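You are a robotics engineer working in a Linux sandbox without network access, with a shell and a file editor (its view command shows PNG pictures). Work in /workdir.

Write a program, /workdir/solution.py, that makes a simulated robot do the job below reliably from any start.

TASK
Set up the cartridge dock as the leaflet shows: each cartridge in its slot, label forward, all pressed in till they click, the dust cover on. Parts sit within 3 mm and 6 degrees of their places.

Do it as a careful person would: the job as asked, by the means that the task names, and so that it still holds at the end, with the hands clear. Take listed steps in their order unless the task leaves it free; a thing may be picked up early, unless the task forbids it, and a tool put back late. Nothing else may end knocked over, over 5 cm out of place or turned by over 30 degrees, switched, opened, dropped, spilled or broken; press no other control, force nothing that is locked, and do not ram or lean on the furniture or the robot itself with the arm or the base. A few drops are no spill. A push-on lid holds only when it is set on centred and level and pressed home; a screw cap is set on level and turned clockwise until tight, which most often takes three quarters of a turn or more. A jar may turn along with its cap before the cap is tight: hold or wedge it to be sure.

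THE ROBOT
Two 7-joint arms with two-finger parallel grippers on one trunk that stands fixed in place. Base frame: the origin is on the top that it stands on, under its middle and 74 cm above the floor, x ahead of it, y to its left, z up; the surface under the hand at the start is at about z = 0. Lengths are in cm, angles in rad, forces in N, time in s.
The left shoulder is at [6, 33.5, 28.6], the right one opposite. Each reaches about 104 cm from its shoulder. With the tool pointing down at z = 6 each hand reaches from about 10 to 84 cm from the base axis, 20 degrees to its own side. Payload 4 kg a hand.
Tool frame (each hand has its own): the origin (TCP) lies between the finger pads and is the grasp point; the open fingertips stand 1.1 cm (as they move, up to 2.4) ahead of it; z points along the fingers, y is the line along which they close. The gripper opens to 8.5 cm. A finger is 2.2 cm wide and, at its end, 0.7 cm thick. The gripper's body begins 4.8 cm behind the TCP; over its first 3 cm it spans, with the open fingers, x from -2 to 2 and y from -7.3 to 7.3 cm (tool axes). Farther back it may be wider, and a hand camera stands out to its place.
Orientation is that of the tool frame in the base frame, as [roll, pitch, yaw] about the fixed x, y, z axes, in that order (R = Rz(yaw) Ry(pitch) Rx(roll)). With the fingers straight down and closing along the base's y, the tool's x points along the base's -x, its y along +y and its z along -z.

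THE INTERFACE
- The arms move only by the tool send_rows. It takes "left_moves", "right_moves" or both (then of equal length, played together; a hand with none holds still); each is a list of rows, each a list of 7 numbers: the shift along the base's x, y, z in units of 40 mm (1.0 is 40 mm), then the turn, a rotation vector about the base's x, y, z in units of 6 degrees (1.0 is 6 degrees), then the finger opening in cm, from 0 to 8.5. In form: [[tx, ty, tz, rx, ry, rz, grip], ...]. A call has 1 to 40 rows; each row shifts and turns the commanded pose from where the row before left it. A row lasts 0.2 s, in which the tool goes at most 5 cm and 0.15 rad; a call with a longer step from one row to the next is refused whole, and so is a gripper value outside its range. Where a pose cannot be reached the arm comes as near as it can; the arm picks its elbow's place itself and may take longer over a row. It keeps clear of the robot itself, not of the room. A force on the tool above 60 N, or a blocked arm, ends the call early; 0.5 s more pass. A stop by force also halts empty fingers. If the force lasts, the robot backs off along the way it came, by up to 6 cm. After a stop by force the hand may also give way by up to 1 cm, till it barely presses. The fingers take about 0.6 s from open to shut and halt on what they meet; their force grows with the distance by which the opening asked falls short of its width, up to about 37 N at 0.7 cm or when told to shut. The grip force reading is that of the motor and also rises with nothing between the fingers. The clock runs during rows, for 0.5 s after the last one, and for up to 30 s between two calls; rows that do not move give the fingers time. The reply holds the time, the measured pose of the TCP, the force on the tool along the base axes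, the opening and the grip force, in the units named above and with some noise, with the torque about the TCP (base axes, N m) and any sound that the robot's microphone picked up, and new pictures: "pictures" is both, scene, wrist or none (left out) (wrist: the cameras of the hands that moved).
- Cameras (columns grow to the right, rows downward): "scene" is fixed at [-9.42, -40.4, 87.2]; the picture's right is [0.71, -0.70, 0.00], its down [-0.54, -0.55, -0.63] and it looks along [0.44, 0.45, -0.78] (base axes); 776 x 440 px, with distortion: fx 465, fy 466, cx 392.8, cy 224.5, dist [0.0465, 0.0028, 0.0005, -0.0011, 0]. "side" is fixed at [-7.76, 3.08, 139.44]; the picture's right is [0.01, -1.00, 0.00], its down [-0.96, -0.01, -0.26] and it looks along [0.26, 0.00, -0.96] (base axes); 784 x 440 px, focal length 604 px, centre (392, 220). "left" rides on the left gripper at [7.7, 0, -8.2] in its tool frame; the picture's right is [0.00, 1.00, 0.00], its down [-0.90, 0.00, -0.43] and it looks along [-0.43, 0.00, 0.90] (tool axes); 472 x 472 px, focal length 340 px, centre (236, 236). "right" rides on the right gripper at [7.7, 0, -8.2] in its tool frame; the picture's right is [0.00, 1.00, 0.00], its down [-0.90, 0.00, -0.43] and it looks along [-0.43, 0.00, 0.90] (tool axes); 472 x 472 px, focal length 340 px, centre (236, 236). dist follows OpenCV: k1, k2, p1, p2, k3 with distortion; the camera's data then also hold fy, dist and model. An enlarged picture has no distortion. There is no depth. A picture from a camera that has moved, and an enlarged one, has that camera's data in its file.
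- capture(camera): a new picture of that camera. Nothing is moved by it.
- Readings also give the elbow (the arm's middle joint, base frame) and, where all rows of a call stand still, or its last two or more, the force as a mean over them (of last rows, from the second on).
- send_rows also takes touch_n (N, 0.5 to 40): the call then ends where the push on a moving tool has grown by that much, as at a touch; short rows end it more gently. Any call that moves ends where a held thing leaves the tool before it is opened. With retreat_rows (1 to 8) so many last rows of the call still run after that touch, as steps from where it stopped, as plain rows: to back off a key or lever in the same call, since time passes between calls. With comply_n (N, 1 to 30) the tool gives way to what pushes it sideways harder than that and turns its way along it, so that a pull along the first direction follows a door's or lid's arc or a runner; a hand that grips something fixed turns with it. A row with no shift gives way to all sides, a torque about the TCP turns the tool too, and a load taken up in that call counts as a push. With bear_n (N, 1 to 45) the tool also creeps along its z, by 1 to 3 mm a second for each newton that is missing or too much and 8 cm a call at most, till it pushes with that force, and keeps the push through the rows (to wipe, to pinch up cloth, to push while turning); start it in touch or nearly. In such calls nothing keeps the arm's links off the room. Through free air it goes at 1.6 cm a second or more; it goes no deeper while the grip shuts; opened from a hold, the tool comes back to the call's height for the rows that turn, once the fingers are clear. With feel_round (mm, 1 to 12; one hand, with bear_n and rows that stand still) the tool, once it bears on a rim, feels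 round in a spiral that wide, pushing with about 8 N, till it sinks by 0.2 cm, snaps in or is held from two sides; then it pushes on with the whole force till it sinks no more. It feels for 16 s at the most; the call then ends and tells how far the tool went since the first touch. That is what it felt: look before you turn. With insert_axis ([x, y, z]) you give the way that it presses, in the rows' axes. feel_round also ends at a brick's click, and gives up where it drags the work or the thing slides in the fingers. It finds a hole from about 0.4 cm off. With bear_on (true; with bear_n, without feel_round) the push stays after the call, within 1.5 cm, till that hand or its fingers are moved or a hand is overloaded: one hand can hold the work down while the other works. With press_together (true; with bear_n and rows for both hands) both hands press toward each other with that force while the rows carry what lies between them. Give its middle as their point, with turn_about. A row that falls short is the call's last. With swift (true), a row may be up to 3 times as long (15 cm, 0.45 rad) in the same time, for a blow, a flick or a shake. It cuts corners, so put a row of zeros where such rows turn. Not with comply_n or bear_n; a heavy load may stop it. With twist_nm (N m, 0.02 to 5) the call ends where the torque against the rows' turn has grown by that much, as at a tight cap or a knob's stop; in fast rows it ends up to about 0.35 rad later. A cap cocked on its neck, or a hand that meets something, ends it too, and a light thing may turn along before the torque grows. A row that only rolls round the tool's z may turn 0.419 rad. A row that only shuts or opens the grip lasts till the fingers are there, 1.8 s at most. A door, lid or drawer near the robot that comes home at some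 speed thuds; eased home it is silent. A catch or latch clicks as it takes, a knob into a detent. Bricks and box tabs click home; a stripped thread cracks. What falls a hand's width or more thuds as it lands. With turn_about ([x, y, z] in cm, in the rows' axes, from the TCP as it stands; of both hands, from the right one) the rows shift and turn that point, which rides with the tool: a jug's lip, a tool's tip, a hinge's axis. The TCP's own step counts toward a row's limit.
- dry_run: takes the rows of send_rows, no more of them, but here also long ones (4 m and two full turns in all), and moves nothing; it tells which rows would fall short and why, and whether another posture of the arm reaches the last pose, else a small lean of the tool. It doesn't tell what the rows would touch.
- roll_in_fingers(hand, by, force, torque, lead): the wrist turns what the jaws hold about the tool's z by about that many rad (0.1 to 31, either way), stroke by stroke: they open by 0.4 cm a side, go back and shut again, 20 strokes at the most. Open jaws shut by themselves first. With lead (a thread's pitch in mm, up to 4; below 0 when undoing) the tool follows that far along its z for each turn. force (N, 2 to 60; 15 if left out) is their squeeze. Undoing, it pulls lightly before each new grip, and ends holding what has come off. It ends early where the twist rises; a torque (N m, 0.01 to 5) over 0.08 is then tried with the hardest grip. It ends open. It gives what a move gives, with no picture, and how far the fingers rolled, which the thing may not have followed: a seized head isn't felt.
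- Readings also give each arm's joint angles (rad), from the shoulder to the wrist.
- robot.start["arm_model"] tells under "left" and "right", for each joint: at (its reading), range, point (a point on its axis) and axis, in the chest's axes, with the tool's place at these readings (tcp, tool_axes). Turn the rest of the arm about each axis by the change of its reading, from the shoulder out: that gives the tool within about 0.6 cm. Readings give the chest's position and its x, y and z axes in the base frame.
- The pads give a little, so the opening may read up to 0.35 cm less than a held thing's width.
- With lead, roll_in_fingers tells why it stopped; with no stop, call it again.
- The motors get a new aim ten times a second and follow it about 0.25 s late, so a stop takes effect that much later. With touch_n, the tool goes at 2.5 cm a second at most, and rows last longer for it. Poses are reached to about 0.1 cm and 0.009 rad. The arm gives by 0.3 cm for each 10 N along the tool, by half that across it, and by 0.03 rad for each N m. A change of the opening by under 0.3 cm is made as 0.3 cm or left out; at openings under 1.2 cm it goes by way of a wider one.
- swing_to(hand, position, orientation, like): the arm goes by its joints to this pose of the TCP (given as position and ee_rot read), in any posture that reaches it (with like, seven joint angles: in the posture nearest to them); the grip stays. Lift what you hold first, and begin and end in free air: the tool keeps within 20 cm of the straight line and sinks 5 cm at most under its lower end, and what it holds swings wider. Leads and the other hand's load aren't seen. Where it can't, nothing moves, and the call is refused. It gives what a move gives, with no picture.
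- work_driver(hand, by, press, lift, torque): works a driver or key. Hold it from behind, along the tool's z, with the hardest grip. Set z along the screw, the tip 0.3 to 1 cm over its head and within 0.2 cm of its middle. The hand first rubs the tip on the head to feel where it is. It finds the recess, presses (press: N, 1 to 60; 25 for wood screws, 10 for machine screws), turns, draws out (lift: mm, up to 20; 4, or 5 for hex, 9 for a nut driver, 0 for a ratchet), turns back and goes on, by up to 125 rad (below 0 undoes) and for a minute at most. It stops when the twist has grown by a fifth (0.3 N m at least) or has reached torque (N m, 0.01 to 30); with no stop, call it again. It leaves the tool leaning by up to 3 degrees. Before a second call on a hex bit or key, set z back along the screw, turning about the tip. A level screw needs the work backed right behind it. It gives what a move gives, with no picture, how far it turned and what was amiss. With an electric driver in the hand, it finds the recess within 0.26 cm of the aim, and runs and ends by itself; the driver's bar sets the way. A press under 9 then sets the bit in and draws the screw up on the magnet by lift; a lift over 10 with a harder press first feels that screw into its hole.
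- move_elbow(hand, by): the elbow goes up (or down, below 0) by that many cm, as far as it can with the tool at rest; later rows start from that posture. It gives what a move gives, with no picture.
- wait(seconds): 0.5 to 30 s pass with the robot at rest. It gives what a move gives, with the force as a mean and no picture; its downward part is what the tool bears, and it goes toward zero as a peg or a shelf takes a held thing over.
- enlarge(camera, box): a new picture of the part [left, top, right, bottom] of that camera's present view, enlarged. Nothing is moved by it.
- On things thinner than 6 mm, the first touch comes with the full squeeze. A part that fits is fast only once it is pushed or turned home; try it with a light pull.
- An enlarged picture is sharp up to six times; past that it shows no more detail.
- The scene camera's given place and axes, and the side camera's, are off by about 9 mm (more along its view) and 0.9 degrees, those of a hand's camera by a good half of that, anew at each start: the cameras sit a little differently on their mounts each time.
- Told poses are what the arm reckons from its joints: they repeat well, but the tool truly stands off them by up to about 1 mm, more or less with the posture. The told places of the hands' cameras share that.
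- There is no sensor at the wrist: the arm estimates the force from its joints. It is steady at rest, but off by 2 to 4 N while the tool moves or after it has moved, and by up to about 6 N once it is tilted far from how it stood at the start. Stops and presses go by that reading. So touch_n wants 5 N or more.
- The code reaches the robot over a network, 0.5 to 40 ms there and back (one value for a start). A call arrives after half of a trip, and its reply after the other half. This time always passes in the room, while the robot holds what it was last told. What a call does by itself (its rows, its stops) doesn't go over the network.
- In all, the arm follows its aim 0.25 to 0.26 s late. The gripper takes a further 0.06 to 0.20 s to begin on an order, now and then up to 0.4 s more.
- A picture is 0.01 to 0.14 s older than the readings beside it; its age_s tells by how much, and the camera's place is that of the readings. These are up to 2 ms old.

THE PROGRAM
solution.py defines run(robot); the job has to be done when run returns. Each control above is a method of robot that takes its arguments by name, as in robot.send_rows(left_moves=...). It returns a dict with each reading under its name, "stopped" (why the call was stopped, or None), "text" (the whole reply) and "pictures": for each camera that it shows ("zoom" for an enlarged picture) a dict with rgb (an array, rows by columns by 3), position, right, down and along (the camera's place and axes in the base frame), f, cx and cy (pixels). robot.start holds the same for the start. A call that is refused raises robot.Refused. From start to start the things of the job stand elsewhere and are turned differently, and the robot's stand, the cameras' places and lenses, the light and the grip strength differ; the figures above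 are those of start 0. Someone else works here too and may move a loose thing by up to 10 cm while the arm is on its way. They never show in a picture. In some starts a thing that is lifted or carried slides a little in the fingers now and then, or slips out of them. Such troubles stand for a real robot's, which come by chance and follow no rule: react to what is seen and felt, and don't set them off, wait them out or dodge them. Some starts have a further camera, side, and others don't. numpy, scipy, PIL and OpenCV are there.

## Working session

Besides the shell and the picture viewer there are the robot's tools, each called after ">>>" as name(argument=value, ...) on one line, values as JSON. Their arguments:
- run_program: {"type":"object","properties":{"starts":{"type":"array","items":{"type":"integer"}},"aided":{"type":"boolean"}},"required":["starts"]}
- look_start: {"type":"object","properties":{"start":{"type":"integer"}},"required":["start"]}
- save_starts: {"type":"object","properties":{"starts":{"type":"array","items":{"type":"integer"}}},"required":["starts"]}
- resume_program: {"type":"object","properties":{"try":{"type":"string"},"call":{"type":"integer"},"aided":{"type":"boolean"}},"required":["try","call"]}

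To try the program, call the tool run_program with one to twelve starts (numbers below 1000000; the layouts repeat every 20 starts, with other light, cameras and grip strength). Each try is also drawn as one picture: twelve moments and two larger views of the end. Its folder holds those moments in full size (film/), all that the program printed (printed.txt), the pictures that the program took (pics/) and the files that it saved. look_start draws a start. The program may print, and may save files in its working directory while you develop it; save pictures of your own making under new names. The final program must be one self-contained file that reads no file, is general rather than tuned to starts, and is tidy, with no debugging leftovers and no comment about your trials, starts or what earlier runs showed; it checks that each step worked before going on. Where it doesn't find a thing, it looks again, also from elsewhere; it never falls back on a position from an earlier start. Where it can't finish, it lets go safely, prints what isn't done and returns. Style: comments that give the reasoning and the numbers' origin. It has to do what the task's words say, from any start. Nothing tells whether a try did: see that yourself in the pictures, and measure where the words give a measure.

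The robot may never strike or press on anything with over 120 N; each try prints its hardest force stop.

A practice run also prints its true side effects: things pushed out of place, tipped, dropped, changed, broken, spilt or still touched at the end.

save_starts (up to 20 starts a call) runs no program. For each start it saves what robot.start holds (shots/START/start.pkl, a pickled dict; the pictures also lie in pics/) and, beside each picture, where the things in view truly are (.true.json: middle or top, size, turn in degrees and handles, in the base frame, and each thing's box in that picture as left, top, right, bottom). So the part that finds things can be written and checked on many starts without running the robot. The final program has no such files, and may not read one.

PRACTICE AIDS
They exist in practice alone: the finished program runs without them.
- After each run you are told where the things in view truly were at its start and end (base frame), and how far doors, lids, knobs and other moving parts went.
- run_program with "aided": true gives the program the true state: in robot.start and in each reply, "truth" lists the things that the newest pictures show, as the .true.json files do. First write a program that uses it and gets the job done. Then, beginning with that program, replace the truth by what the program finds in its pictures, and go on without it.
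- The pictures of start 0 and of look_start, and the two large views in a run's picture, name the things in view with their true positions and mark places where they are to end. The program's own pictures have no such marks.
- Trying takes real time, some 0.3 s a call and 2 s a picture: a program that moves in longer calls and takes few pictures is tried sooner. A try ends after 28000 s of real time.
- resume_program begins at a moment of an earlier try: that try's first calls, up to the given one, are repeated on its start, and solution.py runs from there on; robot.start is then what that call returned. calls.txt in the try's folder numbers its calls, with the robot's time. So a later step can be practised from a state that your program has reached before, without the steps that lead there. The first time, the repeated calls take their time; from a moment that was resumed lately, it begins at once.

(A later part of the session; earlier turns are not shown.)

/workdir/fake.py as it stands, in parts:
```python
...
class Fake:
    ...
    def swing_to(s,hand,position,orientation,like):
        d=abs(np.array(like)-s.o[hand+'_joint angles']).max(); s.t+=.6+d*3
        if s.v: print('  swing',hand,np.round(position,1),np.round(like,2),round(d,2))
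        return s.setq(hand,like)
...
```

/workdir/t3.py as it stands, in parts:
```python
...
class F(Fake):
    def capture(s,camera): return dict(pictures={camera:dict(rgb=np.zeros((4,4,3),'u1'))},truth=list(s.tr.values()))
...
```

```bash
cd /workdir; cat src/80_plans.py; cat src/70_looks.py
```

```text
# ----------------------------------------------------------------------------- choosing grips
# Costs are in the unit of Mover.effort: about one for each radian that the arm has to swing.
STANDOFF = 8.0      # straight ways in and out are this long; that clears the seated cartridges
PLAY = 1.2          # the fingers open this much wider than a part; half of it where there is no more room
HANDOVER, SET_DOWN = 3.0, 15.0      # what these detours cost


def backed(T, distance):
    """The tool pose T, drawn back along its fingers."""
    return T @ shift(-distance * Z)


def hand_sweep(tools, width, play):
    """The hand's balls on its way in to each of these poses, and closed there."""
    stages = [(width + play, back) for back in (0, 1.5, 4, STANDOFF)] + [(width, 0)]
    sweep = [place_balls(backed(tools, back), hand_balls(round(opening, 1))) for opening, back in stages]
    return np.concatenate(sweep, axis=-2)


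def hand_gap(tools, width, play, boxes):
    """The least gap between that sweep and the boxes; the fingertips alone rule most poses out."""
    gap = gap_to_boxes(place_balls(tools, hand_balls(round(width + play, 1))[FINGERTIPS]), boxes)
    gap[gap > -0.3] = gap_to_boxes(hand_sweep(tools[gap > -0.3], width, play), boxes)
    return gap


def tilt_of(tools):
    return np.degrees(np.arccos(np.clip(-tools[..., 2, 2], -1, 1)))


class Planner(Looker):
    """Chooses by which grips, and with which arms, a part gets from where it is to where it belongs."""

    def resting(self, arm):
        return arm.body(self.rest_posture(arm), 8.5)

    def seating_cost(self, part, pinch, grips, goal):
        """What it costs to press the part home by each of these grips; endless where the hand has no room."""
        goal = self.scene.dock.pose @ goal
        tools, (share, middle) = goal @ grips, pinch.contact(grips)
        cost = tilt_of(tools) / 7.5 + 3 * (1 - share) + 2 * np.linalg.norm(middle[:, :2], axis=1)
        fair = (tilt_of(tools) < 50) & (share > 0.25)
        boxes = self.scene.near(goal[:3, 3], 16, (part,)) + part.boxes(goal)[1:]
        gap = hand_gap(tools[fair], pinch.width, PLAY, boxes)
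        cost[fair] += np.where(gap > 0.15, 5 * np.maximum(0.5 - gap, 0), np.inf)
        cost[~fair] = np.inf
        return cost

    def plan_seating(self, arm, part, pinch, grip, start=None):
        """The best way to the dock with this grip: (cost, goal, posture over the goal) or None."""
        plans, other = [], self.resting(arm.other)
        for goal in part.goals:
            cost = self.seating_cost(part, pinch, grip[None], goal)[0]
            tool = self.scene.dock.pose @ goal @ grip
            way = np.isfinite(cost) and self.reach_in(arm, tool, STANDOFF * Z, pinch.width, other, start)
            if way:
                plans.append((cost + 0.4 * way[2], goal, way[0]))
        return min(plans, key=lambda plan: plan[0], default=None)

    def seating_grips(self, part):
        """The grips that are good for pressing the part home, the best first: (cost, pinch, grip, the fingertips)."""
        grips = []
        for pinch in part.pinches:
            upright = pinch.grips[tilt_of(pinch.grips) < 35]
            costs = self.seating_cost(part, pinch, upright, part.goals[0])
            tips = place_balls(upright, hand_balls(round(pinch.width + PLAY, 1))[FINGERTIPS])
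            grips += [(costs[i], pinch, upright[i], tips[i]) for i in np.flatnonzero(np.isfinite(costs))]
        return sorted(grips, key=lambda entry: entry[0])

    @staticmethod
    def second_grips(pinch, grip, wanted):
        """The wanted grips that the other hand can take while this grip holds the part: (cost, pinch, grip)."""
        wanted = [entry for entry in wanted if grip[:3, 2] @ entry[2][:3, 2] < 0.34]       # 70 degrees apart or more
        if not wanted:
            return []
        giver, count, found = hand_sweep(grip, pinch.width, PLAY), len(hand_balls(0)), []
        holding = np.vstack([giver[:count], giver[-count:]])
        holding[2 * FINGER_BALLS:count, 3] += 0.6       # only the fingers may come very close
        free = gap_to_balls(np.array([entry[3] for entry in wanted]), holding) > 0.25
        for cost, second, other, _ in itertools.compress(wanted, free):
            if len(found) >= 6 and cost > min(found)[0]:
                break
            taker = hand_sweep(other, second.width, PLAY)
            gap = gap_to_balls(taker[:count], holding)
            if gap > 0.25:
                gap = min(gap_to_balls(taker, holding), gap_to_balls(giver, taker[-count:]))
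            if gap > 0.25:
                found.append((cost + 4 * max(0.8 - gap, 0), len(found), second, other))
        return [(cost, second, other) for cost, _, second, other in sorted(found)]

    def pick_grips(self, part, without):
        """The grips for which there is room round the part, the best first: (cost, pinch, play, grip)."""
        ground = [TABLE, *self.scene.board.boxes(), *part.boxes()[1:]]
        around = self.scene.near(part.pose[:3, 3], 16, (part, self.scene.board, *without))
        # The hand's model is a little too stout, so after some setbacks even a slight overlap is worth a gentle try.
        least, found = np.interp(part.setbacks, (2, 7), (0.1, -0.25)), []
        for pinch in part.pinches:
            grips = pinch.grips[tilt_of(part.pose @ pinch.grips) < 62]
            grips = grips[hand_gap(part.pose @ grips, pinch.width + 0.4 * (len(part.solids) > 1), PLAY, ground) > 0.17]
            share, middle = pinch.contact(grips)
            base = (pinch.cost + 4 * (1 - share) + 0.5 * np.linalg.norm(middle - part.middle, axis=1)
                    + tilt_of(part.pose @ grips) / 20)
            for play in (PLAY, PLAY / 2):
                gap = hand_gap(part.pose @ grips, pinch.width, play, around)
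                cost = base + 5 * np.maximum(0.6 - gap, 0) + 1.5 * (play < PLAY)
                # After a setback the choice is shaken up, so that the same grip is not tried over and over.
                cost += self.random.uniform(0, 0.5 * part.setbacks, len(cost))
                found += [(cost[i], pinch, play, grips[i]) for i in np.flatnonzero(gap > least)]
        return sorted(found, key=lambda entry: entry[0])

    def plan_pick(self, part, without=(), aside=False):
        """The best way to take a part, counting what follows: (cost, arm, pinch, play, grip) or None."""
        def way_in(arm, pinch, play, grip):
            tool = part.pose @ grip
            return self.reach_in(arm, tool, -STANDOFF * tool[:3, 2], pinch.width + play, self.resting(arm.other))

        wanted, plans, reached, tried = [] if aside else self.seating_grips(part), [], {}, collections.Counter()
        for cost, pinch, play, grip in self.pick_grips(part, without):
            if plans and cost + 2 > min(plan[0] for plan in plans):
                break
            # Grips that are turned alike are reached alike; of those that differ only in depth, the best two will do.
            kind, across = (pinch, grip[:3, :3].round(2).tobytes()), round(grip[:3, 3] @ grip[:3, 0], 1)
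            tried[kind, across] += 1
            if tried[kind, across] > 2:
                continue
            if kind not in reached:
                reached[kind] = [(arm, way) for arm in self.arms if (way := way_in(arm, pinch, play, grip))]
            second = reached[kind] and self.second_grips(pinch, grip, wanted)
            detour = 0 if aside else HANDOVER + 1 + second[0][0] if second else SET_DOWN
            for arm, way in reached[kind]:
                direct = None if aside else self.plan_seating(arm, part, pinch, grip, way[0])
                onward = min(detour, direct[0]) if direct else detour
                plans.append((cost + 0.5 * way[2] + onward, arm, pinch, play, grip))
        # At the very edge of an arm's reach, a centimetre between two such grips does matter.
        return next((plan for plan in sorted(plans, key=lambda plan: plan[0]) if way_in(*plan[1:])), None)

    def plan_nudge(self, part):
        """A push with the shut fingers that brings a part into the open: (arm, posture, tool pose, push) or None."""
        centre, points = apply(part.pose, part.middle), apply(part.pose, part.vertices)
        bottom, top = points[:, 2].min(), points[:, 2].max()
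        around = [TABLE, *self.scene.near(centre, 22, (part,))]
        walls = ROOM + [box for box in around if top_of(box) > centre[2] - 0.5 and top_of(box) > bottom + 0.3]
        feet = np.vstack([arm.foot for arm in self.arms])
        alongs = [-Z] + [lean * way - Z for lean in (0.35, 0.7, 1.1) for way in COMPASS]
        options = []
        for way, length in itertools.product(np.pad(circle(12), ((0, 0), (0, 1))), (3, 6)):
            path = as_balls(np.vstack([points + step * way for step in range(1, length + 1)]))
            if min(gap_to_boxes(path, walls), gap_to_balls(path, feet) + 0.5) < 0:
                continue
            end = as_balls(centre + length * way)
            # Room counts up to 6 cm; beyond that, the middle of the table is best.
            room = min(gap_to_boxes(end, walls), gap_to_balls(end, feet) - 3, 6)
            room -= 0.1 * np.linalg.norm(end[0, :2] - (30, 0))
            # The fingertips come down 1.5 cm behind the part, and push it low so that it doesn't tip.
            start = centre + (((points - centre) @ way).min() - 1.5) * way
            tools = np.array([backed(frame(across, along, start), tip_ahead(0))
                              for along in alongs for across in (way, -way, cross(way, Z), cross(Z, way))])
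            balls = place_balls(tools, hand_balls(0))
            tools[:, 2, 3] -= (balls[..., 2] - balls[..., 3]).min(axis=1)
            tools = np.vstack([shift(z * Z) @ tools for z in np.arange(bottom + 0.3, top - 0.3, 0.45)[:4]])
            tools = tools[hand_gap(tools, 0, 0, around + part.boxes()) > 0.1]
            for step in range(1, length + 2):
                tools = tools[hand_gap(shift(step * way) @ tools, 0, 0, around) > 0.1]
            cost = tilt_of(tools) / 30 + tools[:, 2, 3] - 2 * room
            cost += self.random.uniform(0, 1 + part.setbacks / 2, len(tools))
            options += [(c, tool, (length + 1) * way) for c, tool in zip(cost, tools)]
        for (_, tool, push), arm in itertools.product(sorted(options, key=lambda option: option[0])[:3000], self.arms):
            way = self.reach_in(arm, tool, -STANDOFF * tool[:3, 2], 0, self.resting(arm.other))
            across = way and self.reach_in(arm, tool, push, 0, self.resting(arm.other), way[1])
            if across and np.abs(across[1] - way[1]).max() < 0.3:
                return arm, way[0], tool, push
        return None

    def free_places(self, part, xs, ys):
        """Places on the board or the bare table, with the room round each, the roomiest first."""
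        places = np.array([(x, y, 0) for x in xs for y in ys], float)
        off = np.array([self.scene.off_board(place) for place in places])
        places[:, 2] = np.where(off < 0, BOARD_TOP, 0)
        room = gap_to_boxes(as_balls(places[:, None] + Z), self.scene.boxes((part, self.scene.board)) + ROOM)
        room = np.minimum(room, np.abs(off) + 1)
        return [(places[i], room[i]) for i in np.argsort(-room)]

    def plan_handover(self, giver):
        """Where and how the hands meet: (cost, pinch, grip, the giver's posture) or None."""
        part, taker, plans = giver.held, giver.other, []
        # They meet low and beside the dock, so that a part that slips out falls on to open ground.
        places = [place + 15 * Z for place, _ in self.free_places(part, (32, 38), range(-20, 21, 4))[:1]]
        places.append(np.array([35, 0, 21]))
        seconds = self.second_grips(giver.pinch, giver.grip, self.seating_grips(part))
        for (cost, pinch, grip), place in itertools.product(seconds[:6], places):
            onward = self.plan_seating(taker, part, pinch, grip, self.rest_posture(taker))
            if not onward or (plans and cost + place[2] / 3 > min(plan[0] for plan in plans) - 4):
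                continue
            # The hands slant down towards each other, each from its own side.
            a, b = giver.grip[:3, 2], grip[:3, 2]
            opposed = angle_between(a, b) > 150
            between = frame(a - b, grip[:3, 0] if opposed else -a - b)
            for yaw, lean in itertools.product((0, -30, 30, -60, 60), range(0, 360, 45) if opposed else (0, -30, 30)):
                T = shift(place) @ turn(Z, yaw + 90 + 90 * giver.side) @ turn(Y, lean) @ np.linalg.inv(between)
                giving, taking = T @ giver.grip, T @ grip
                if min(hand_gap(np.array([giving, taking]), 4, 0, self.obstacles(giver))) < 1.5:
                    continue
                first = self.reach_in(giver, giving, -STANDOFF * giving[:3, 2], giver.gap, self.resting(taker))
                second = first and self.reach_in(taker, taking, -STANDOFF * taking[:3, 2], pinch.width + PLAY,
                                                 giver.behind_fingers(first[1]), self.rest_posture(taker))
                if second:
                    swings = first[2] + second[2] + np.abs(second[1] - onward[2]).max()
                    plans.append((cost + place[2] / 3 + 0.5 * swings, pinch, grip, first[1]))
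        return min(plans, key=lambda plan: plan[0], default=None)

    def plan_set_down(self, arm, away_from=None):
        """A free place and a steady attitude for the held part: (its pose, the posture over it) or None."""
        part = arm.held
        size, middle = np.linalg.norm(part.vertices[:, :2], axis=1).max(), (34, 20 * arm.side, 0)
        # A centimetre of room for the next grip is worth 10 cm of way from the middle of this arm's ground.
        options = sorted(self.free_places(part, range(16, 50, 2), range(-48, 49, 2)),
                         key=lambda option: np.linalg.norm(option[0] - middle) - 10 * min(option[1], size + 4))
        places = [] if away_from is None else [away_from]
        for place, room in options:
            if room > min(size + 1, 6) and len(places) < 6 and all(np.linalg.norm(place - old) > 10 for old in places):
                places.append(place)
        places = places if away_from is None else places[1:]
        # The lower its middle, the steadier it lies; upright is worth 1.5 cm, since that may spare a handover.
        faces = [np.eye(4), turn(X, 180), turn(X, 90), turn(X, -90), turn(Y, 90), turn(Y, -90)]
        faces.sort(key=lambda face: (face[2, :3] @ part.middle - part.lowest(face)) - 1.5 * face[2, 2])
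        # Where the fingers stand out beyond the part, it has to be let go a little over the ground.
        for height, face, place in itertools.product((0, 0.5, 1.3, 2.5), faces, places):
            spot = shift(place + (height - part.lowest(face)) * Z)
            poses = np.array([spot @ turn(Z, yaw) @ face for yaw in range(0, 360, 30)])
            boxes = [TABLE, *self.scene.near(place, 20, (part,))]
            free = np.minimum(hand_gap(poses @ arm.grip, arm.pinch.width, PLAY, boxes),
                              gap_to_boxes(place_balls(shift(0.7 * Z) @ poses, part.balls), boxes))
            poses = poses[(free > 0.05) & (tilt_of(poses @ arm.grip) < 80)]
            other = self.resting(arm.other)
            ways = [(T, self.reach_in(arm, T @ arm.grip, STANDOFF * Z, arm.gap, other)) for T in poses]
            if ways := [(way[2], T, way[0]) for T, way in ways if way]:
                return min(ways, key=lambda way: way[0])[1:]
        return None


# ----------------------------------------------------------------------------- looking
# The line of gaze in the tool frame. It runs 14 degrees above the camera's axis, through the middle of
# that part of the picture which the fingers leave free.
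GAZE = shift((7.7, 0, -8.2)) @ turn(Y, -11.5) @ turn(Z, 90)
COMPASS = np.pad(circle(8), ((0, 0), (0, 1)))
# Places to look at for the left hand (x, y, lean along x); the right hand takes them mirrored. From 38 cm a
# picture covers 50 by 33 cm, so each spot shows in three of them, from different sides.
SURVEY = ((33, 41, 0.25), (30, 28, -0.2), (31, 15, 0.2), (30, 3, -0.2))
OUTSKIRTS = ((48, 48, 0.4), (30, 52, 0), (18, 46, -0.3), (16, 20, -0.5), (16, 6, -0.3), (46, 8, 0.5), (50, 30, 0.4))
# Till the table has been seen, the hands keep over the height of the tallest loose thing and off the far
# edge, where the leaflet stands. After that, a swing still keeps over whatever may lie about unseen.
UNSEEN = [block((8, 66), (-60, 60), (0, 8)), (shift((57, 0, 13.3)) @ turn(Y, 27), (1, 120, 30))]
CLUTTER = block((8, 66), (-60, 60), (0, 5.5))


class Looker(Mover):
    """Takes pictures with the hand cameras and keeps the scene up to date."""

    def __init__(self, robot):
        super().__init__(robot, self.tall_things)
        self.scene = Scene(self.arms)

    def tall_things(self, arm):
        if self.scene.board.pose is None:
            return [TABLE, *UNSEEN]
        tall = [box for box in self.scene.boxes((arm.held,)) if top_of(box) > top_of(CLUTTER)]
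        return [TABLE, CLUTTER, *tall, *(UNSEEN[1:] if self.scene.leaflet.pose is None else ())]

    def snap(self, arm):
        self.call("wait", seconds=0.5)      # a picture is older than its readings, so the arm has to be still
        view = View(self.call("capture", camera=arm.name)["pictures"][arm.name], arm)
        if self.scene.board.pose is not None:
            view.shows_dock = self.scene.follow_dock(view, self.scene.dock.pose, (0.6, 0.4, 0.2, 0.15))
        return view

    def viewpoints(self, arm, target, alongs, distance, rights):
        """The postures from which the camera has a free sight of the target: (cost, posture, along, right)."""
        found = []
        for along in unit(alongs):
            eye, short = target - distance * along, target - 3.5 * along
            sight = np.array(string_of_balls(eye + 5 * along, short, 1.5, 8))
            if (hidden(eye, short[None], self.scene.boxes((arm.held, arm.other.held)))[0]
                    or gap_to_balls(sight, arm.other.behind_fingers(arm.other.q)) < 0):
                continue
            for right in rights:
                option = self.posture(arm, frame(cross(along, right), along, eye) @ np.linalg.inv(GAZE))
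                if option and gap_to_balls(sight, np.vstack([arm.balls(option[0][None])[0][0], arm.foot, MAST])) > 0:
                    found.append((option[1], option[0], along, right))
        return sorted(found, key=lambda option: option[0])

    def look(self, arm, options):
        """Takes a picture from the first of these viewpoints that can be reached: (view, along, right) or None."""
        for _, q, along, right in options[:3]:
            if self.travel(arm, q):
                if not arm.held:
                    self.fingers(arm, 8.5)
                return self.snap(arm), along, right
        return None

    def survey(self, places):
        views = []
        for arm in self.arms:
            self.rest(arm.other)
            for x, y, lean in places:
                target = np.array([x, y * arm.side, 0])
                options = (self.viewpoints(arm, target, [lean * X - Z], 38, (X, -X))
                           or self.viewpoints(arm, target, 0.3 * COMPASS - Z, 34, COMPASS[::2]))
                if seen := self.look(arm, options):
                    views.append(seen[0])
        return views

    def inspect(self, target, distance):
        """Three pictures of a place, from directions 30 degrees or more apart."""
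        views, used = [], []
        arms = sorted(self.arms, key=lambda arm: (arm.held is not None, -arm.side * target[1]))
        # Near the robot's feet and the leaflet, the usual lean of 24 degrees may be out of reach.
        for arm, leans, rights in [(arm, *choice) for arm in arms
                                   for choice in (((0.45,), COMPASS[::2]), ((0.15, 0.45, 0.9), COMPASS[1::2]))]:
            while len(views) < 3:
                self.rest(arm.other)
                alongs = [lean * way - Z for lean in leans for way in COMPASS]
                alongs = [along for along in alongs if all(angle_between(along, old) > 30 for old in used)]
                seen = alongs and self.look(arm, self.viewpoints(arm, target, alongs, distance, rights))
                if not seen:
                    break
                views.append(seen[0])
                used.append(seen[1])
        return views

    def calibrate_on(self, dock, views):
        """Adds close pictures of the dock to the views, and calibrates both cameras on them."""
        close = []
        # One from above, one from aslant and one turned half round tell a camera's errors from the dock's place.
        for arm in self.arms[::-1]:
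            self.rest(arm.other)
            rights = (X, -X)
            for along in (-Z, 0.5 * X - Z, -Z):
                options = self.viewpoints(arm, dock[:3, 3], [along], 20, (Y, -Y) if along[0] else rights)
                if seen := self.look(arm, options):
                    close.append(seen[0])
                    rights = rights if along[0] else (-seen[2],)
        views += close
        sightings = self.scene.sight_dock(views, dock)
        if any(sum(view.arm is arm and view in sightings for view in close) < 2 for arm in self.arms):
            raise Setback("the dock did not show well from close by")
        self.scene.dock.pose = dock
        self.scene.calibration.learn(sightings, (0.7, 0.5, 0.3, 0.2, 0.15))
        for view in views:
            view.place()
        if any(support(self.scene.dock, self.scene.dock.pose, [view])[0] < 0.55 for view in close):
            raise Setback("the pictures of the dock do not agree")

    def get_bearings(self):
        """Surveys the table, calibrates both cameras on the dock and finds the things."""
        self.scene = Scene(self.arms)
        views = self.survey(SURVEY)
        for arm in self.arms:
            own = [view for view in views if view.arm is arm]
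            if not own:
                raise Setback(f"the {arm.name} camera had no view of the table")
            arm.white = balance(own)
        for view in views:
            view.develop()
        dock = self.scene.find_dock(views)
        if dock is None:
            views += self.survey(OUTSKIRTS)
            dock = self.scene.find_dock(views)
        if dock is None:
            raise Setback("the dock was not found")
        self.calibrate_on(dock, views)
        self.scene.find_board(views)
        self.scene.find_leaflet(views)
        for part, places in self.scene.review(views).items():
            part.hint = places[0] if places else dock[:3, 3]

    def locate(self, part):
        """Measures a part from close by; if it is not where it was, looks round there and then everywhere."""
        visited, surveys = [], [SURVEY, OUTSKIRTS]
        places = [] if part.hint is None else [part.hint]
        for _ in range(9):
            places = [place for place in places if all(np.linalg.norm((place - old)[:2]) > 3 for old in visited)]
            close = part.pose is not None or bool(visited)
            if part.pose is not None or places:
                target = part.pose[:3, 3] if part.pose is not None else places.pop(0)
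                views = self.inspect(target, 23 if close else 32)
                visited.append(target if close else np.full(3, 999.0))
            elif surveys:
                target, views = None, self.survey(surveys.pop(0))
            else:
                break
            places = self.scene.review(views, target).get(part, [])[:2] + places if views else places
            if part.pose is not None and target is not None and close:
                if part.views[0] not in views:      # neither found nor plainly gone
                    part.pose = None
                elif np.linalg.norm(part.pose[:3, 3] - target) < 6:
                    return
        part.pose = part.hint = None
        raise Setback(f"the {part.name} was not found")

    def refind_dock(self):
        for views in (lambda: self.inspect(self.scene.dock.pose[:3, 3], 36), lambda: self.survey(SURVEY)):
            views = views()
            if any(view.shows_dock for view in views):
                return
            T, reaches = self.scene.find_dock(views), (1.5, 1.0, 0.6, 0.4, 0.2, 0.15)
            if T is not None and any([self.scene.follow_dock(view, T, reaches) for view in views]):
                return
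        raise Setback("the dock was not found again")

    def confirm(self, part, view):
        """Checks that a part and its neighbours are still where they were, and sharpens its pose."""
        blockers = self.scene.blockers(part, part.pose)
        alone = fit(part, part.pose, [view], (0.5, 0.3, 0.2), blockers, free=(0, 1, 5))
        share, count = support(part, alone, [view], blockers)
        moved = [other for other in self.scene.loose() if other.pose is not None
                 and apart(other.pose, part.pose)[0] < 15 and self.scene.missing(other, [view])]
        if apart(alone, part.pose)[0] > 0.45 or (share < 0.3 and count > 25):
            moved.append(part)
        # One view may be deceived by gloss; what was then found in the same place again is not doubted twice.
        moved = [other for other in moved if other.doubted is None or apart(other.doubted, other.pose)[0] > 0.6]
        for other in moved:
            other.doubted = other.pose
        if moved:
            raise Setback(f"the {moved[0].name} is not where it was")
        part.views = part.views[-4:] + [view]
        part.pose = fit(part, part.pose, part.views, (0.3, 0.2, 0.15), blockers)
        self.scene.settle(part, part.views, blockers)

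    def measure_grip(self, arm, view, edge_on=False):
        """Measures how a part sits in a hand. Tells whether it showed plainly.

        The pads centre it and square it, but leave it free to slide and to turn between them. A view that
        has it edge-on does not tell how far away it is.
        """
        part, axes = arm.held, arm.tool[:3, :3]
        blockers = self.scene.blockers(part, part.pose)
        slides = np.array([arm.tool @ shift((x, 0, z)) @ turn(Y, angle) for x in np.arange(-1.2, 1.3, 0.3)
                           for z in np.arange(-1.2, 2.2, 0.3) for angle in range(-40, 41, 8)]) @ np.linalg.inv(arm.grip)
        guesses = part.pose, slides[evidence(part, slides, [view], blockers)[0].argmax()]
        poses = [fit(part, T, [view], (0.5, 0.3, 0.2, 0.15), blockers, (0, 2, 4), axes) for T in guesses]
        stayed, slid = (self.scene.rate(part, T, [view], blockers) for T in poses)
        if stayed or slid:
            T = poses[1] if slid > 1.25 * stayed else poses[0]
            sight = unit(T[:3, 3] - view.eye) * edge_on
            part.pose = shift(sight * (sight @ (part.pose - T)[:3, 3])) @ T
            arm.grip = np.linalg.solve(part.pose, arm.tool)
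        return bool(stayed or slid)

    def look_at_grip(self, arm):
        """The other hand looks at the held part from the side."""
        target = apply(arm.held.pose, arm.held.middle)
        options = []
        # The finger's links hide the part from more than 40 degrees above. Near and square on is best.
        for side, yaw, lean, distance in itertools.product((1, -1), (-45, -20, 20, 45), (0.4, 0.7), (21, 27)):
            along = apply(turn(Z, yaw), side * arm.tool[:3, 1]) - lean * Z
            options += [(cost + distance / 8 + abs(yaw) / 50 + lean, *rest)
                        for cost, *rest in self.viewpoints(arm.other, target, [along], distance, COMPASS[::2])]
        options.sort(key=lambda option: option[0])
        for _ in range(2):
            seen = self.look(arm.other, options)
            if not seen or self.measure_grip(arm, seen[0]):
                break
            options = [option for option in options if angle_between(option[2], seen[1]) > 20]
        self.rest(arm.other)
```

View /workdir/runs/029_start5316/film.png

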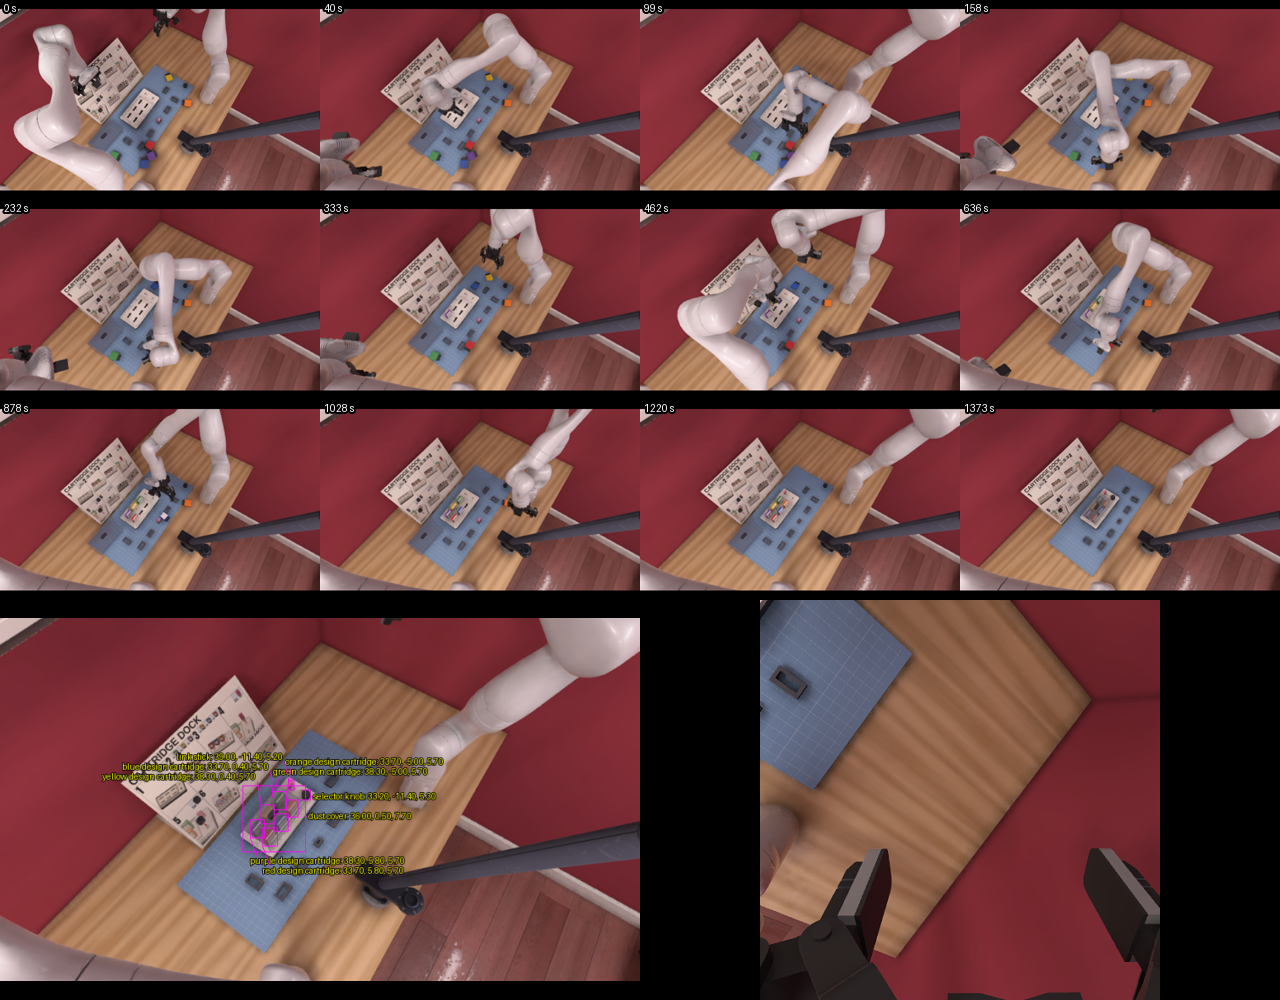

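```bash
cd /workdir; cat mk.sh; cat dbg.py; python - <<'E'
import re
for s in (5316,5312,5314):
    L=[l.split() for l in open(f'runs/029_start{s}/calls.txt')]
    print(s,len(L))
    for i,l in enumerate(L[:-1]):
        if l[3]=='wait' and L[i+1][3]!='capture':
            print('  ',[' '.join(x) for x in L[max(i-3,0):i+3]])
E
```

```text
cat src/*.py > k.py; cat src/*.py dbg.py > solution.py; cp solution.py kd.py; python -c "import kd"


# ---- development only
import pickle, time, traceback
class Tape:
    def __init__(s, robot):
        s.r, s.Refused, s.start, s.fh = robot, robot.Refused, robot.start, open('tape.pkl', 'wb'); s.put(dict(robot.start, pictures={}))
    def put(s, x): pickle.dump(x, s.fh); s.fh.flush()
    def __getattr__(s, name):
        def f(**k):
            try: o = getattr(s.r, name)(**k)
            except s.Refused as e:
                s.put((name, k, str(e))); raise
            c = dict(o); c['pictures'] = {n: dict(p, rgb=cv2.imencode('.png', p['rgb'])[1]) for n, p in (o.get('pictures') or {}).items()}
            s.put((name, k, c)); return o
        return f
def tkey(p): return {'knob': 'selector knob', 'dock': 'cartridge dock'}.get(p.name, p.name.replace(' cartridge', ' design cartridge') if p.name.endswith(' cartridge') else p.name)
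CHAOS = 0
_read = Arm.read
def _rd(a, reply): a.force = np.array(reply[a.name + '_contact_force']); _read(a, reply)
Arm.read = _rd
class Dbg(Worker):
    out = None
    def __init__(s, robot):
        s.truth, s.n, s.t, s.depth_, s.f, s.cpu = {}, 0, 0, 0, s.out or open('log.txt', 'w'), time.process_time(); s.maxf = 0
        super().__init__(robot); s.drops = {}; s.rng = np.random.default_rng(int(np.abs(robot.start['left_joint angles']).sum() * 1000 + 10 * np.abs(robot.start['right_position']).sum()))
    def log(s, *a): print(f'{s.n:4d} {s.t:6.1f} c{time.process_time()-s.cpu:4.0f}', '  ' * s.depth_, *a, file=s.f, flush=True)
    def swing_leg(s, arm, a, b):
        p = arm.held
        if p and s.drops.get(p.name, 0) < (2 if p.name == 'knob' else 1) and s.rng.random() < CHAOS * (0.6 if 'cart' in p.name else 1.5):
            s.drops[p.name] = s.drops.get(p.name, 0) + 1
            Worker.swing_leg(s, arm, a, a + s.rng.uniform(.1, 1) * (b - a))
            if s.rng.random() < 0.3 and p.name != 'dust cover':
                s.log('CHAOS shift', p.name); arm.pinch = copy.copy(arm.pinch); arm.pinch.width += 0.45; arm.grip = arm.grip @ shift((0, 0, s.rng.uniform(0, 2.5))); s.call('wait', seconds=0.5)
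            s.log('CHAOS drop', p.name, p.pose[:3, 3].round(1))
            s.rows(arm, opening=arm.gap + 2, still=5); s.rows(arm, opening=0, still=3)
            s.log('CHAOS: still held?')
        return Worker.swing_leg(s, arm, a, b)
    def err(s, p):
        t = s.truth.get(tkey(p))
        if p.pose is None: return 'none'
        if not t or t['n'] < s.n - 1: return f'at {apply(p.pose, getattr(p, "middle", np.zeros(3))).round(1).tolist()}'
        if p.name == 'dock': return f"err {np.round(p.pose[:2, 3] - t['centre'][:2], 2).tolist()} yaw {np.degrees(np.arctan2(p.pose[1,0], p.pose[0,0])):.1f}/{t['yaw']}"
        yaw = (np.degrees(np.arctan2(p.pose[1, 1], p.pose[0, 1])) - t['yaw'] + 90) % 180 - 90
        return f"true {t['centre']} t{t.get('tilt',0)} err {np.round(apply(p.pose, p.middle) - t['centre'], 2).tolist()} t{angle_between(p.pose[:3, 2], Z) - t.get('tilt',0):.1f} y{0 if p.name == 'knob' else yaw:.1f}"
    def call(s, c, **k):
        try: o = super().call(c, **k)
        except Refusal as e:
            s.n += 1; s.log('REFUSED', str(e)[:160]); raise
        s.n += 1; s.t = o.get('time_s', s.t)
        tr = o.get('truth') or []
        for t in tr['things'] if isinstance(tr, dict) else tr: s.truth[t['name']] = dict(t, n=s.n)
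        heard = [l for l in o['text'].splitlines() if l.startswith('heard')]
        a = s.left if 'left_moves' in k or k.get('hand') == 'left' else s.right
        if o.get('stopped') or heard: s.log('!!', 'touch' if 'as much as was asked' in str(o.get('stopped')) else 'sank' if 'it sank' in str(o.get('stopped')) else str(o.get('stopped'))[:120], *heard, a.force.round(0).tolist(), a.gap, f'proud {(a.held.pose - s.scene.dock.pose @ a.held.goals[0])[2, 3]:.2f}' if a.held else '')
        if 'feel_round' in k: s.log('FEEL', [l for l in o['text'].splitlines() if 'first touch' in l])
        if c == 'swing_to':
            a = s.left if k['hand'] == 'left' else s.right
            if np.abs(a.q - k['like']).max() > 0.15: s.log('posture differs', (a.q - k['like']).round(2))
        return o
def _wrap(name):
    def f(s, *a, **k):
        d = [x.name for x in a if hasattr(x, 'name')]
        part = next((x for x in a if isinstance(x, Part)), None) or next((x.held for x in a if isinstance(x, Arm)), None)
        if name == 'take': d.append(f'w{a[2].width:.1f} play{a[3]} tilt{tilt_of(a[1].pose @ a[4]):.0f} area{a[2].contact(a[4][None])[0][0]:.2f}')
        quiet = name in ('look_at_grip', 'confirm', 'measure_grip', 'let_go')
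        g0 = a[0].grip if name == 'measure_grip' else None; e0 = s.err(part) if g0 is not None else ''
        if not quiet: s.log(name, *d)
        s.depth_ += 1
        try: r = getattr(Worker, name)(s, *a, **k)
        except Setback as e:
            s.log('SETBACK in', name, str(e)[:200], s.err(part) if part else ''); raise
        finally: s.depth_ -= 1
        if name in ('locate', 'confirm'): s.log(name, '->', s.err(part))
        if name == 'insert' or name == 'finish': s.log('dock', s.err(s.scene.dock), *([(1000*a.zeros).round(1).tolist() for a in s.arms] if name == 'finish' else []))
        if name == 'take': s.log('   gap', a[0].gap, 'force', a[0].force.round(1))
        if name == 'measure_grip': s.log(name, '-> slid', np.round(apart(np.linalg.inv(g0), np.linalg.inv(a[0].grip)), 2), 'same' if g0 is a[0].grip else '', e0, '=>', s.err(part).split('err')[-1])
        if name == 'let_go' and part: s.log(name, 'off dock', np.min([apart(part.pose, s.scene.dock.pose @ g) for g in part.goals], axis=0).round(2))
        if name == 'get_bearings': s.log('dock', s.err(s.scene.dock), [(1000*a.zeros).round(1).tolist() for a in s.arms], len(s.scene.holders), 'unfound', [p.name for p in s.scene.parts if p.pose is None], 'leaflet', s.scene.leaflet.pose is not None)
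        return r
    setattr(Dbg, name, f)
for _n in 'get_bearings locate take hand_over set_down insert press check_dock confirm measure_grip look_at_grip let_go refind_dock recover survey finish nudge'.split(): _wrap(_n)
SCEN = 0
def staged(s):
    s.get_bearings(); sc = s.scene
    def until(p, stop=lambda: False):
        p.setbacks = 0
        while p.seat is None and p.setbacks < 7 and not stop():
            if not s.attempt(s.step, p): p.setbacks += 1; p.trust -= 1
    for i in (2, 5): until(sc.parts[i])
    p = sc.parts[6]
    for i in range(12):
        until(p, lambda: p.arm)
        if not p.arm: break
        arm = p.arm
        for _ in range(30):
            at = np.array([s.rng.uniform(22, 39), sc.dock.pose[1, 3] + s.rng.uniform(-15, 4), s.rng.uniform(11, 15)])
            T = shift(at) @ turn(Z, s.rng.uniform(-60, 60)) @ turn(X, s.rng.uniform(-15, 15)) @ pose(arm.tool[:3, :3])
            if (o := s.posture(arm, T, margin=0.5)) and s.attempt(s.swing, arm, o[0]): break
            if not p.arm: break
        s.log('STAGED drop', at.round(0))
        s.attempt(lambda: (s.rows(arm, opening=arm.gap + 2, still=5), s.rows(arm, opening=0, still=3)))
    until(p)
_run, _Worker = run, Worker
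def run(robot):
    tape = Tape(robot); w = Dbg(tape)
    try:
        try:
            with contextlib.redirect_stdout(w.f): staged(w) if SCEN else w.work()
        finally: w.finish()
        print('undone', [p.name for p in w.scene.parts if p.seat is None], 'setbacks', [p.setbacks for p in w.scene.parts], 'time', round(w.t), 'cpu', round(time.process_time() - w.cpu))
    except Exception:
        print(traceback.format_exc()[-1200:])
5316 780
   ['177 352.6 s send_rows', '178 353.6 s wait', '179 353.6 s capture', '180 355.2 s wait', '181 356.3 s send_rows', '182 359.1 s swing_to']
   ['430 771.9 s swing_to', '431 773.6 s swing_to', '432 775.3 s swing_to', '433 776.8 s wait', '434 778.3 s wait', '435 780.9 s swing_to']
   ['431 773.6 s swing_to', '432 775.3 s swing_to', '433 776.8 s wait', '434 778.3 s wait', '435 780.9 s swing_to', '436 782.8 s swing_to']
   ['568 1009.8 s swing_to', '569 1011.8 s send_rows', '570 1012.9 s swing_to', '571 1014.4 s wait', '572 1018.0 s swing_to', '573 1020.1 s swing_to']
5312 664
   ['67 140.4 s send_rows', '68 141.5 s wait', '69 141.5 s capture', '70 143.1 s wait', '71 144.2 s send_rows', '72 147.9 s swing_to']
   ['597 1055.3 s swing_to', '598 1056.3 s wait', '599 1056.3 s capture', '600 1057.9 s wait', '601 1059.5 s swing_to', '602 1060.5 s wait']
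   ['631 1099.0 s capture', '632 1099.7 s send_rows', '633 1102.4 s send_rows', '634 1103.9 s wait', '635 1105.0 s send_rows', '636 1105.8 s swing_to']
5314 675
   ['324 575.3 s send_rows', '325 576.3 s wait', '326 576.3 s capture', '327 577.9 s wait', '328 580.0 s send_rows', '329 582.3 s swing_to']
   ['586 1023.6 s send_rows', '587 1035.8 s send_rows', '588 1037.6 s send_rows', '589 1039.1 s wait', '590 1040.8 s send_rows', '591 1041.6 s swing_to']
   ['616 1093.9 s swing_to', '617 1094.9 s wait', '618 1095.0 s capture', '619 1096.6 s wait', '620 1097.7 s swing_to', '621 1098.7 s wait']
```

```bash
cd /workdir; cp solution.py final_029.py; sed -n 556,576p runs/029_start5316/calls.txt; cat > solution.py <<'E'
import cv2
def run(robot):
    print(robot.start["text"][:2500])
    print("STOPPED:", robot.start.get("stopped"))
    for cam in ("scene", "right", "left"):
        robot.capture(camera=cam)
E
```

```text
556 985.4 s capture
557 988.8 s swing_to
558 989.8 s wait
559 989.9 s capture
560 992.5 s swing_to
561 994.5 s swing_to
562 995.5 s wait
563 995.5 s capture
564 1001.9 s swing_to
565 1004.2 s swing_to
566 1006.5 s swing_to
567 1008.7 s swing_to
568 1009.8 s swing_to
569 1011.8 s send_rows
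570 1012.9 s swing_to
571 1014.4 s wait
572 1018.0 s swing_to
573 1020.1 s swing_to
574 1021.1 s wait
575 1021.1 s capture
576 1024.5 s swing_to
```

>>> resume_program(try="029_start5316", call=570)

```text
start 5316: the program ran to its end; ended at 1015 s after 3 calls; force stops 0; side effects: none; picture: runs/030_start5316/film.png
truly, at the start (base frame, cm): dust cover middle [41.4, 23.3, 4.3], turned -93.0 degrees; purple design cartridge middle [14.0, 16.5, 1.3], turned 149.0 degrees; yellow design cartridge middle [34.3, -31.3, 1.7], turned -126.0 degrees; green design cartridge middle [30.5, 28.1, 1.7], turned 105.0 degrees; red design cartridge middle [18.3, 13.3, 1.7], turned 3.0 degrees; blue design cartridge middle [15.3, 22.0, 1.5], turned -140.0 degrees; orange design cartridge middle [14.5, -21.7, 1.3], turned -65.0 degrees; link stick middle [22.0, -2.0, 3.2], turned -90.0 degrees; selector knob middle [21.6, -31.9, 1.8], turned -176.0 degrees; dock leaflet middle [59.5, -2.0, 13.3], turned -90.0 degrees; cartridge dock middle [36.0, -2.0, 3.2], turned -90.0 degrees; blue project board middle [32.5, -2.0, 1.0], turned -90.0 degrees
truly, at the end (base frame, cm): dust cover middle [41.4, 23.3, 4.3], turned -93.0 degrees; purple design cartridge middle [38.3, 5.8, 5.7], turned -90.0 degrees; yellow design cartridge middle [38.3, 0.4, 5.7], turned -90.0 degrees; green design cartridge middle [38.3, -5.0, 5.7], turned -90.0 degrees; red design cartridge middle [33.7, 5.8, 5.7], turned -90.0 degrees; blue design cartridge middle [33.7, 0.4, 5.7], turned -90.0 degrees; orange design cartridge middle [14.5, -21.7, 1.3], turned -65.0 degrees; link stick middle [22.0, -2.0, 3.2], turned -90.0 degrees; selector knob middle [21.6, -31.9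, 1.8], turned -176.0 degrees
time_s: 1014.7
left_position: [28.76, 49.13, 51.85]
left_ee_rot: [2.895, 0.338, -2.805]
left_contact_force: [0.7, 1.6, -0.1]
left_moment: [-0.23, 0.08, -0.14]
left_finger_gap: 2.75
left_grip_force: 0.1
left_joint angles: [-0.326, -0.302, 0.014, 1.501, -2.892, -1.6, 0.01]
left_elbow: [-6.0, 29.5, 68.8]
right_position: [36.67, 3.59, 82.94]
right_ee_rot: [-1.854, 0.546, -0.808]
right_contact_force: [1.3, -0.3, -1.5]
right_moment: [0.33, 0.23, -0.08]
right_finger_gap: 8.51
right_grip_force: 0.1
right_joint angles: [1.637, -0.206, 0.503, 1.04, 0.302, 0.958, -2.269]
right_elbow: [7.2, -41.3, 69.8]
chest position: [-0.02, -0.0, 28.59]
chest axes: [[1.0, 0.0, 0.0], [0.0, 1.0, 0.0], [0.0, 0.0, 1.0]]
STOPPED: None
```

```bash
cd /workdir; cat runs/030_start5316/calls.txt | tail -8; ls runs/030_start5316/pics | tail; ls runs/029_start5316/pics | sed -n 1,400p | tr '\n' ' ' | cut -c1-2500; cat > solution.py <<'E'
def run(robot):
    print(robot.start["text"][:1500])
    print("STOPPED:", robot.start.get("stopped"))
    robot.capture(camera="scene")
    r = robot.swing_to(hand="right", position=[36.67, 3.59, 82.94], orientation=[-1.854, 0.546, -0.808], like=[1.637, -0.206, 0.503, 1.04, 0.302, 0.958, -2.269])
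    print(r["text"][:1500]); print("STOPPED:", r.get("stopped"))
    robot.capture(camera="scene")
E
```

```text
566 1006.5 s swing_to
567 1008.7 s swing_to
568 1009.7 s swing_to
569 1011.6 s send_rows
570 1014.7 s swing_to
571 1014.7 s capture
572 1014.7 s capture
573 1014.8 s capture
622_scene.json
622_scene.png
623_right.json
623_right.png
624_left.json
624_left.png
000_left.json 000_left.png 000_right.json 000_right.png 000_scene.json 000_scene.png 000_side.json 000_side.png 005_left.json 005_left.png 009_left.json 009_left.png 012_left.json 012_left.png 016_left.json 016_left.png 021_right.json 021_right.png 024_right.json 024_right.png 028_right.json 028_right.png 031_right.json 031_right.png 035_right.json 035_right.png 040_right.json 040_right.png 044_right.json 044_right.png 049_left.json 049_left.png 053_left.json 053_left.png 058_left.json 058_left.png 062_left.json 062_left.png 065_left.json 065_left.png 069_left.json 069_left.png 073_left.json 073_left.png 076_left.json 076_left.png 084_left.json 084_left.png 092_right.json 092_right.png 095_right.json 095_right.png 117_left.json 117_left.png 121_left.json 121_left.png 125_left.json 125_left.png 133_right.json 133_right.png 137_right.json 137_right.png 154_left.json 154_left.png 157_left.json 157_left.png 172_right.json 172_right.png 176_right.json 176_right.png 181_left.json 181_left.png 193_right.json 193_right.png 196_right.json 196_right.png 200_right.json 200_right.png 206_left.json 206_left.png 210_left.json 210_left.png 218_right.json 218_right.png 222_right.json 222_right.png 225_right.json 225_right.png 228_right.json 228_right.png 231_right.json 231_right.png 236_right.json 236_right.png 241_right.json 241_right.png 244_right.json 244_right.png 260_left.json 260_left.png 263_left.json 263_left.png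 284_right.json 284_right.png 288_left.json 288_left.png 302_left.json 302_left.png 305_left.json 305_left.png 308_left.json 308_left.png 315_right.json 315_right.png 318_right.json 318_right.png 333_left.json 333_left.png 336_left.json 336_left.png 354_right.json 354_right.png 359_left.json 359_left.png 371_left.json 371_left.png 374_left.json 374_left.png 377_left.json 377_left.png 384_right.json 384_right.png 388_right.json 388_right.png 403_left.json 403_left.png 406_left.json 406_left.png 422_right.json 422_right.png 426_left.json 426_left.png 438_right.json 438_right.png 441_right.json 441_right.png 444_right.json 444_right.png 448_right.json 448_right.png 451_right.json 451_right.png 464_left.json 464_left.png 467_left.json 467_left.png 486_right.json 486_right.png 489_right.json 489_right.png 492_right.json 492_right.png 495_right.json 495_right.png 498_right.json 498_right.png 501_right.json 501_right.png 504_right.json 504_right.png 507_right.json 507_right.png 510_right.json 510_right.png 516_left.json 516_left.png 519_left.json 519_left.png 522
```

>>> resume_program(try="029_start5316", call=569)

```text
start 5316: the program ran to its end; ended at 1016 s after 3 calls; force stops 0; side effects: none; picture: runs/031_start5316/film.png
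truly, at the start (base frame, cm): dust cover middle [41.4, 23.3, 4.3], turned -93.0 degrees; purple design cartridge middle [14.0, 16.5, 1.3], turned 149.0 degrees; yellow design cartridge middle [34.3, -31.3, 1.7], turned -126.0 degrees; green design cartridge middle [30.5, 28.1, 1.7], turned 105.0 degrees; red design cartridge middle [18.3, 13.3, 1.7], turned 3.0 degrees; blue design cartridge middle [15.3, 22.0, 1.5], turned -140.0 degrees; orange design cartridge middle [14.5, -21.7, 1.3], turned -65.0 degrees; link stick middle [22.0, -2.0, 3.2], turned -90.0 degrees; selector knob middle [21.6, -31.9, 1.8], turned -176.0 degrees; dock leaflet middle [59.5, -2.0, 13.3], turned -90.0 degrees; cartridge dock middle [36.0, -2.0, 3.2], turned -90.0 degrees; blue project board middle [32.5, -2.0, 1.0], turned -90.0 degrees
truly, at the end (base frame, cm): dust cover middle [41.4, 23.3, 4.3], turned -93.0 degrees; purple design cartridge middle [38.3, 5.8, 5.7], turned -90.0 degrees; yellow design cartridge middle [38.3, 0.4, 5.7], turned -90.0 degrees; green design cartridge middle [38.3, -5.0, 5.7], turned -90.0 degrees; red design cartridge middle [33.7, 5.8, 5.7], turned -90.0 degrees; blue design cartridge middle [33.7, 0.4, 5.7], turned -90.0 degrees; orange design cartridge middle [14.5, -21.7, 1.3], turned -65.0 degrees; link stick middle [22.0, -2.0, 3.2], turned -90.0 degrees; selector knob middle [21.6, -31.9, 1.8], turned -176.0 degrees
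time_s: 1011.6
left_position: [28.75, 49.13, 51.85]
left_ee_rot: [2.895, 0.338, -2.805]
left_contact_force: [0.4, 0.8, 0.1]
left_moment: [-0.24, 0.08, -0.17]
left_finger_gap: 2.75
left_grip_force: 0.1
left_joint angles: [-0.326, -0.302, 0.014, 1.501, -2.892, -1.6, 0.01]
left_elbow: [-6.0, 29.5, 68.8]
right_position: [-8.97, -4.43, 86.36]
right_ee_rot: [-1.923, 1.0, 0.234]
right_contact_force: [1.9, 0.7, -2.2]
right_moment: [0.12, 0.21, 0.14]
right_finger_gap: 8.51
right_grip_force: 0.1
right_joint angles: [2.08, -0.419, 0.063, 1.065, -0.086, 1.115, -2.52]
right_elbow: [14.8, -47.6, 67.0]
right joints allow a turn about the tool's z of: [0.524, 0.0]
chest position: [-0.02, -0.0, 28.59]
chest axes: [[1.0, 0.0, 0.0], [0.0, 1.0, 0.0], [0.0, 0.0, 1.0]]
STOPPED: None
time_s: 1015.6
left_position: [28.76, 49.13, 51.85]
left_ee_rot: [2.895, 0.338, -2.805]
left_contact_force: [0.4, 1.1, 0.2]
left_moment: [-0.23, 0.08, -0.16]
left_finger_gap: 2.75
left_grip_force: 0.1
left_joint angles: [-0.326, -0.302, 0.014, 1.501, -2.892, -1.6, 0.01]
left_elbow: [-6.0, 29.5, 68.8]
right_position: [36.63, 3.57, 82.97]
right_ee_rot: [-1.854, 0.55, -0.808]
right_contact_force: [0.7, -0.1, -2.3]
right_moment: [0.42, -0.07, -0.17]
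right_finger_gap: 8.51
right_grip_force: 0.1
right_joint angles: [1.646, -0.209, 0.506, 1.04, 0.311, 0.96, -2.278]
right_elbow: [7.2, -41.39, 69.8]
chest position: [-0.02, -0.0, 28.59]
chest axes: [[1.0, 0.0, 0.0], [0.0, 1.0, 0.0], [0.0, 0.0, 1.0]]
STOPPED: None
```

```bash
cd /workdir; cp final_029.py solution.py; ls runs/031_start5316/pics runs/031_start5316/film; cat runs/031_start5316/calls.txt | tail -12; python - <<'E'
import cv2,glob,numpy as np
f=sorted(glob.glob('runs/031_start5316/pics/6*_scene.png'))
ims=[cv2.imread(x) for x in f]
ims+= [cv2.imread('runs/029_start5316/pics/000_side.png')[:, :776], cv2.imread('runs/029_start5316/pics/000_scene.png')]
cv2.imwrite('tmp/m.png', np.vstack([np.hstack(ims[:2]),np.hstack(ims[2:4])]))
E
```

```text
runs/031_start5316/film:
00_0s.png
01_40s.png
02_66s.png
03_140s.png
04_198s.png
05_258s.png
06_371s.png
07_462s.png
08_636s.png
09_878s.png
10_974s.png
11_1016s.png

runs/031_start5316/pics:
621_scene.json
621_scene.png
623_scene.json
623_scene.png
561 994.5 s swing_to
562 995.5 s wait
563 995.5 s capture
564 1001.9 s swing_to
565 1004.2 s swing_to
566 1006.5 s swing_to
567 1008.7 s swing_to
568 1009.7 s swing_to
569 1011.6 s send_rows
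570 1011.6 s capture
571 1015.6 s swing_to
572 1015.7 s capture
```

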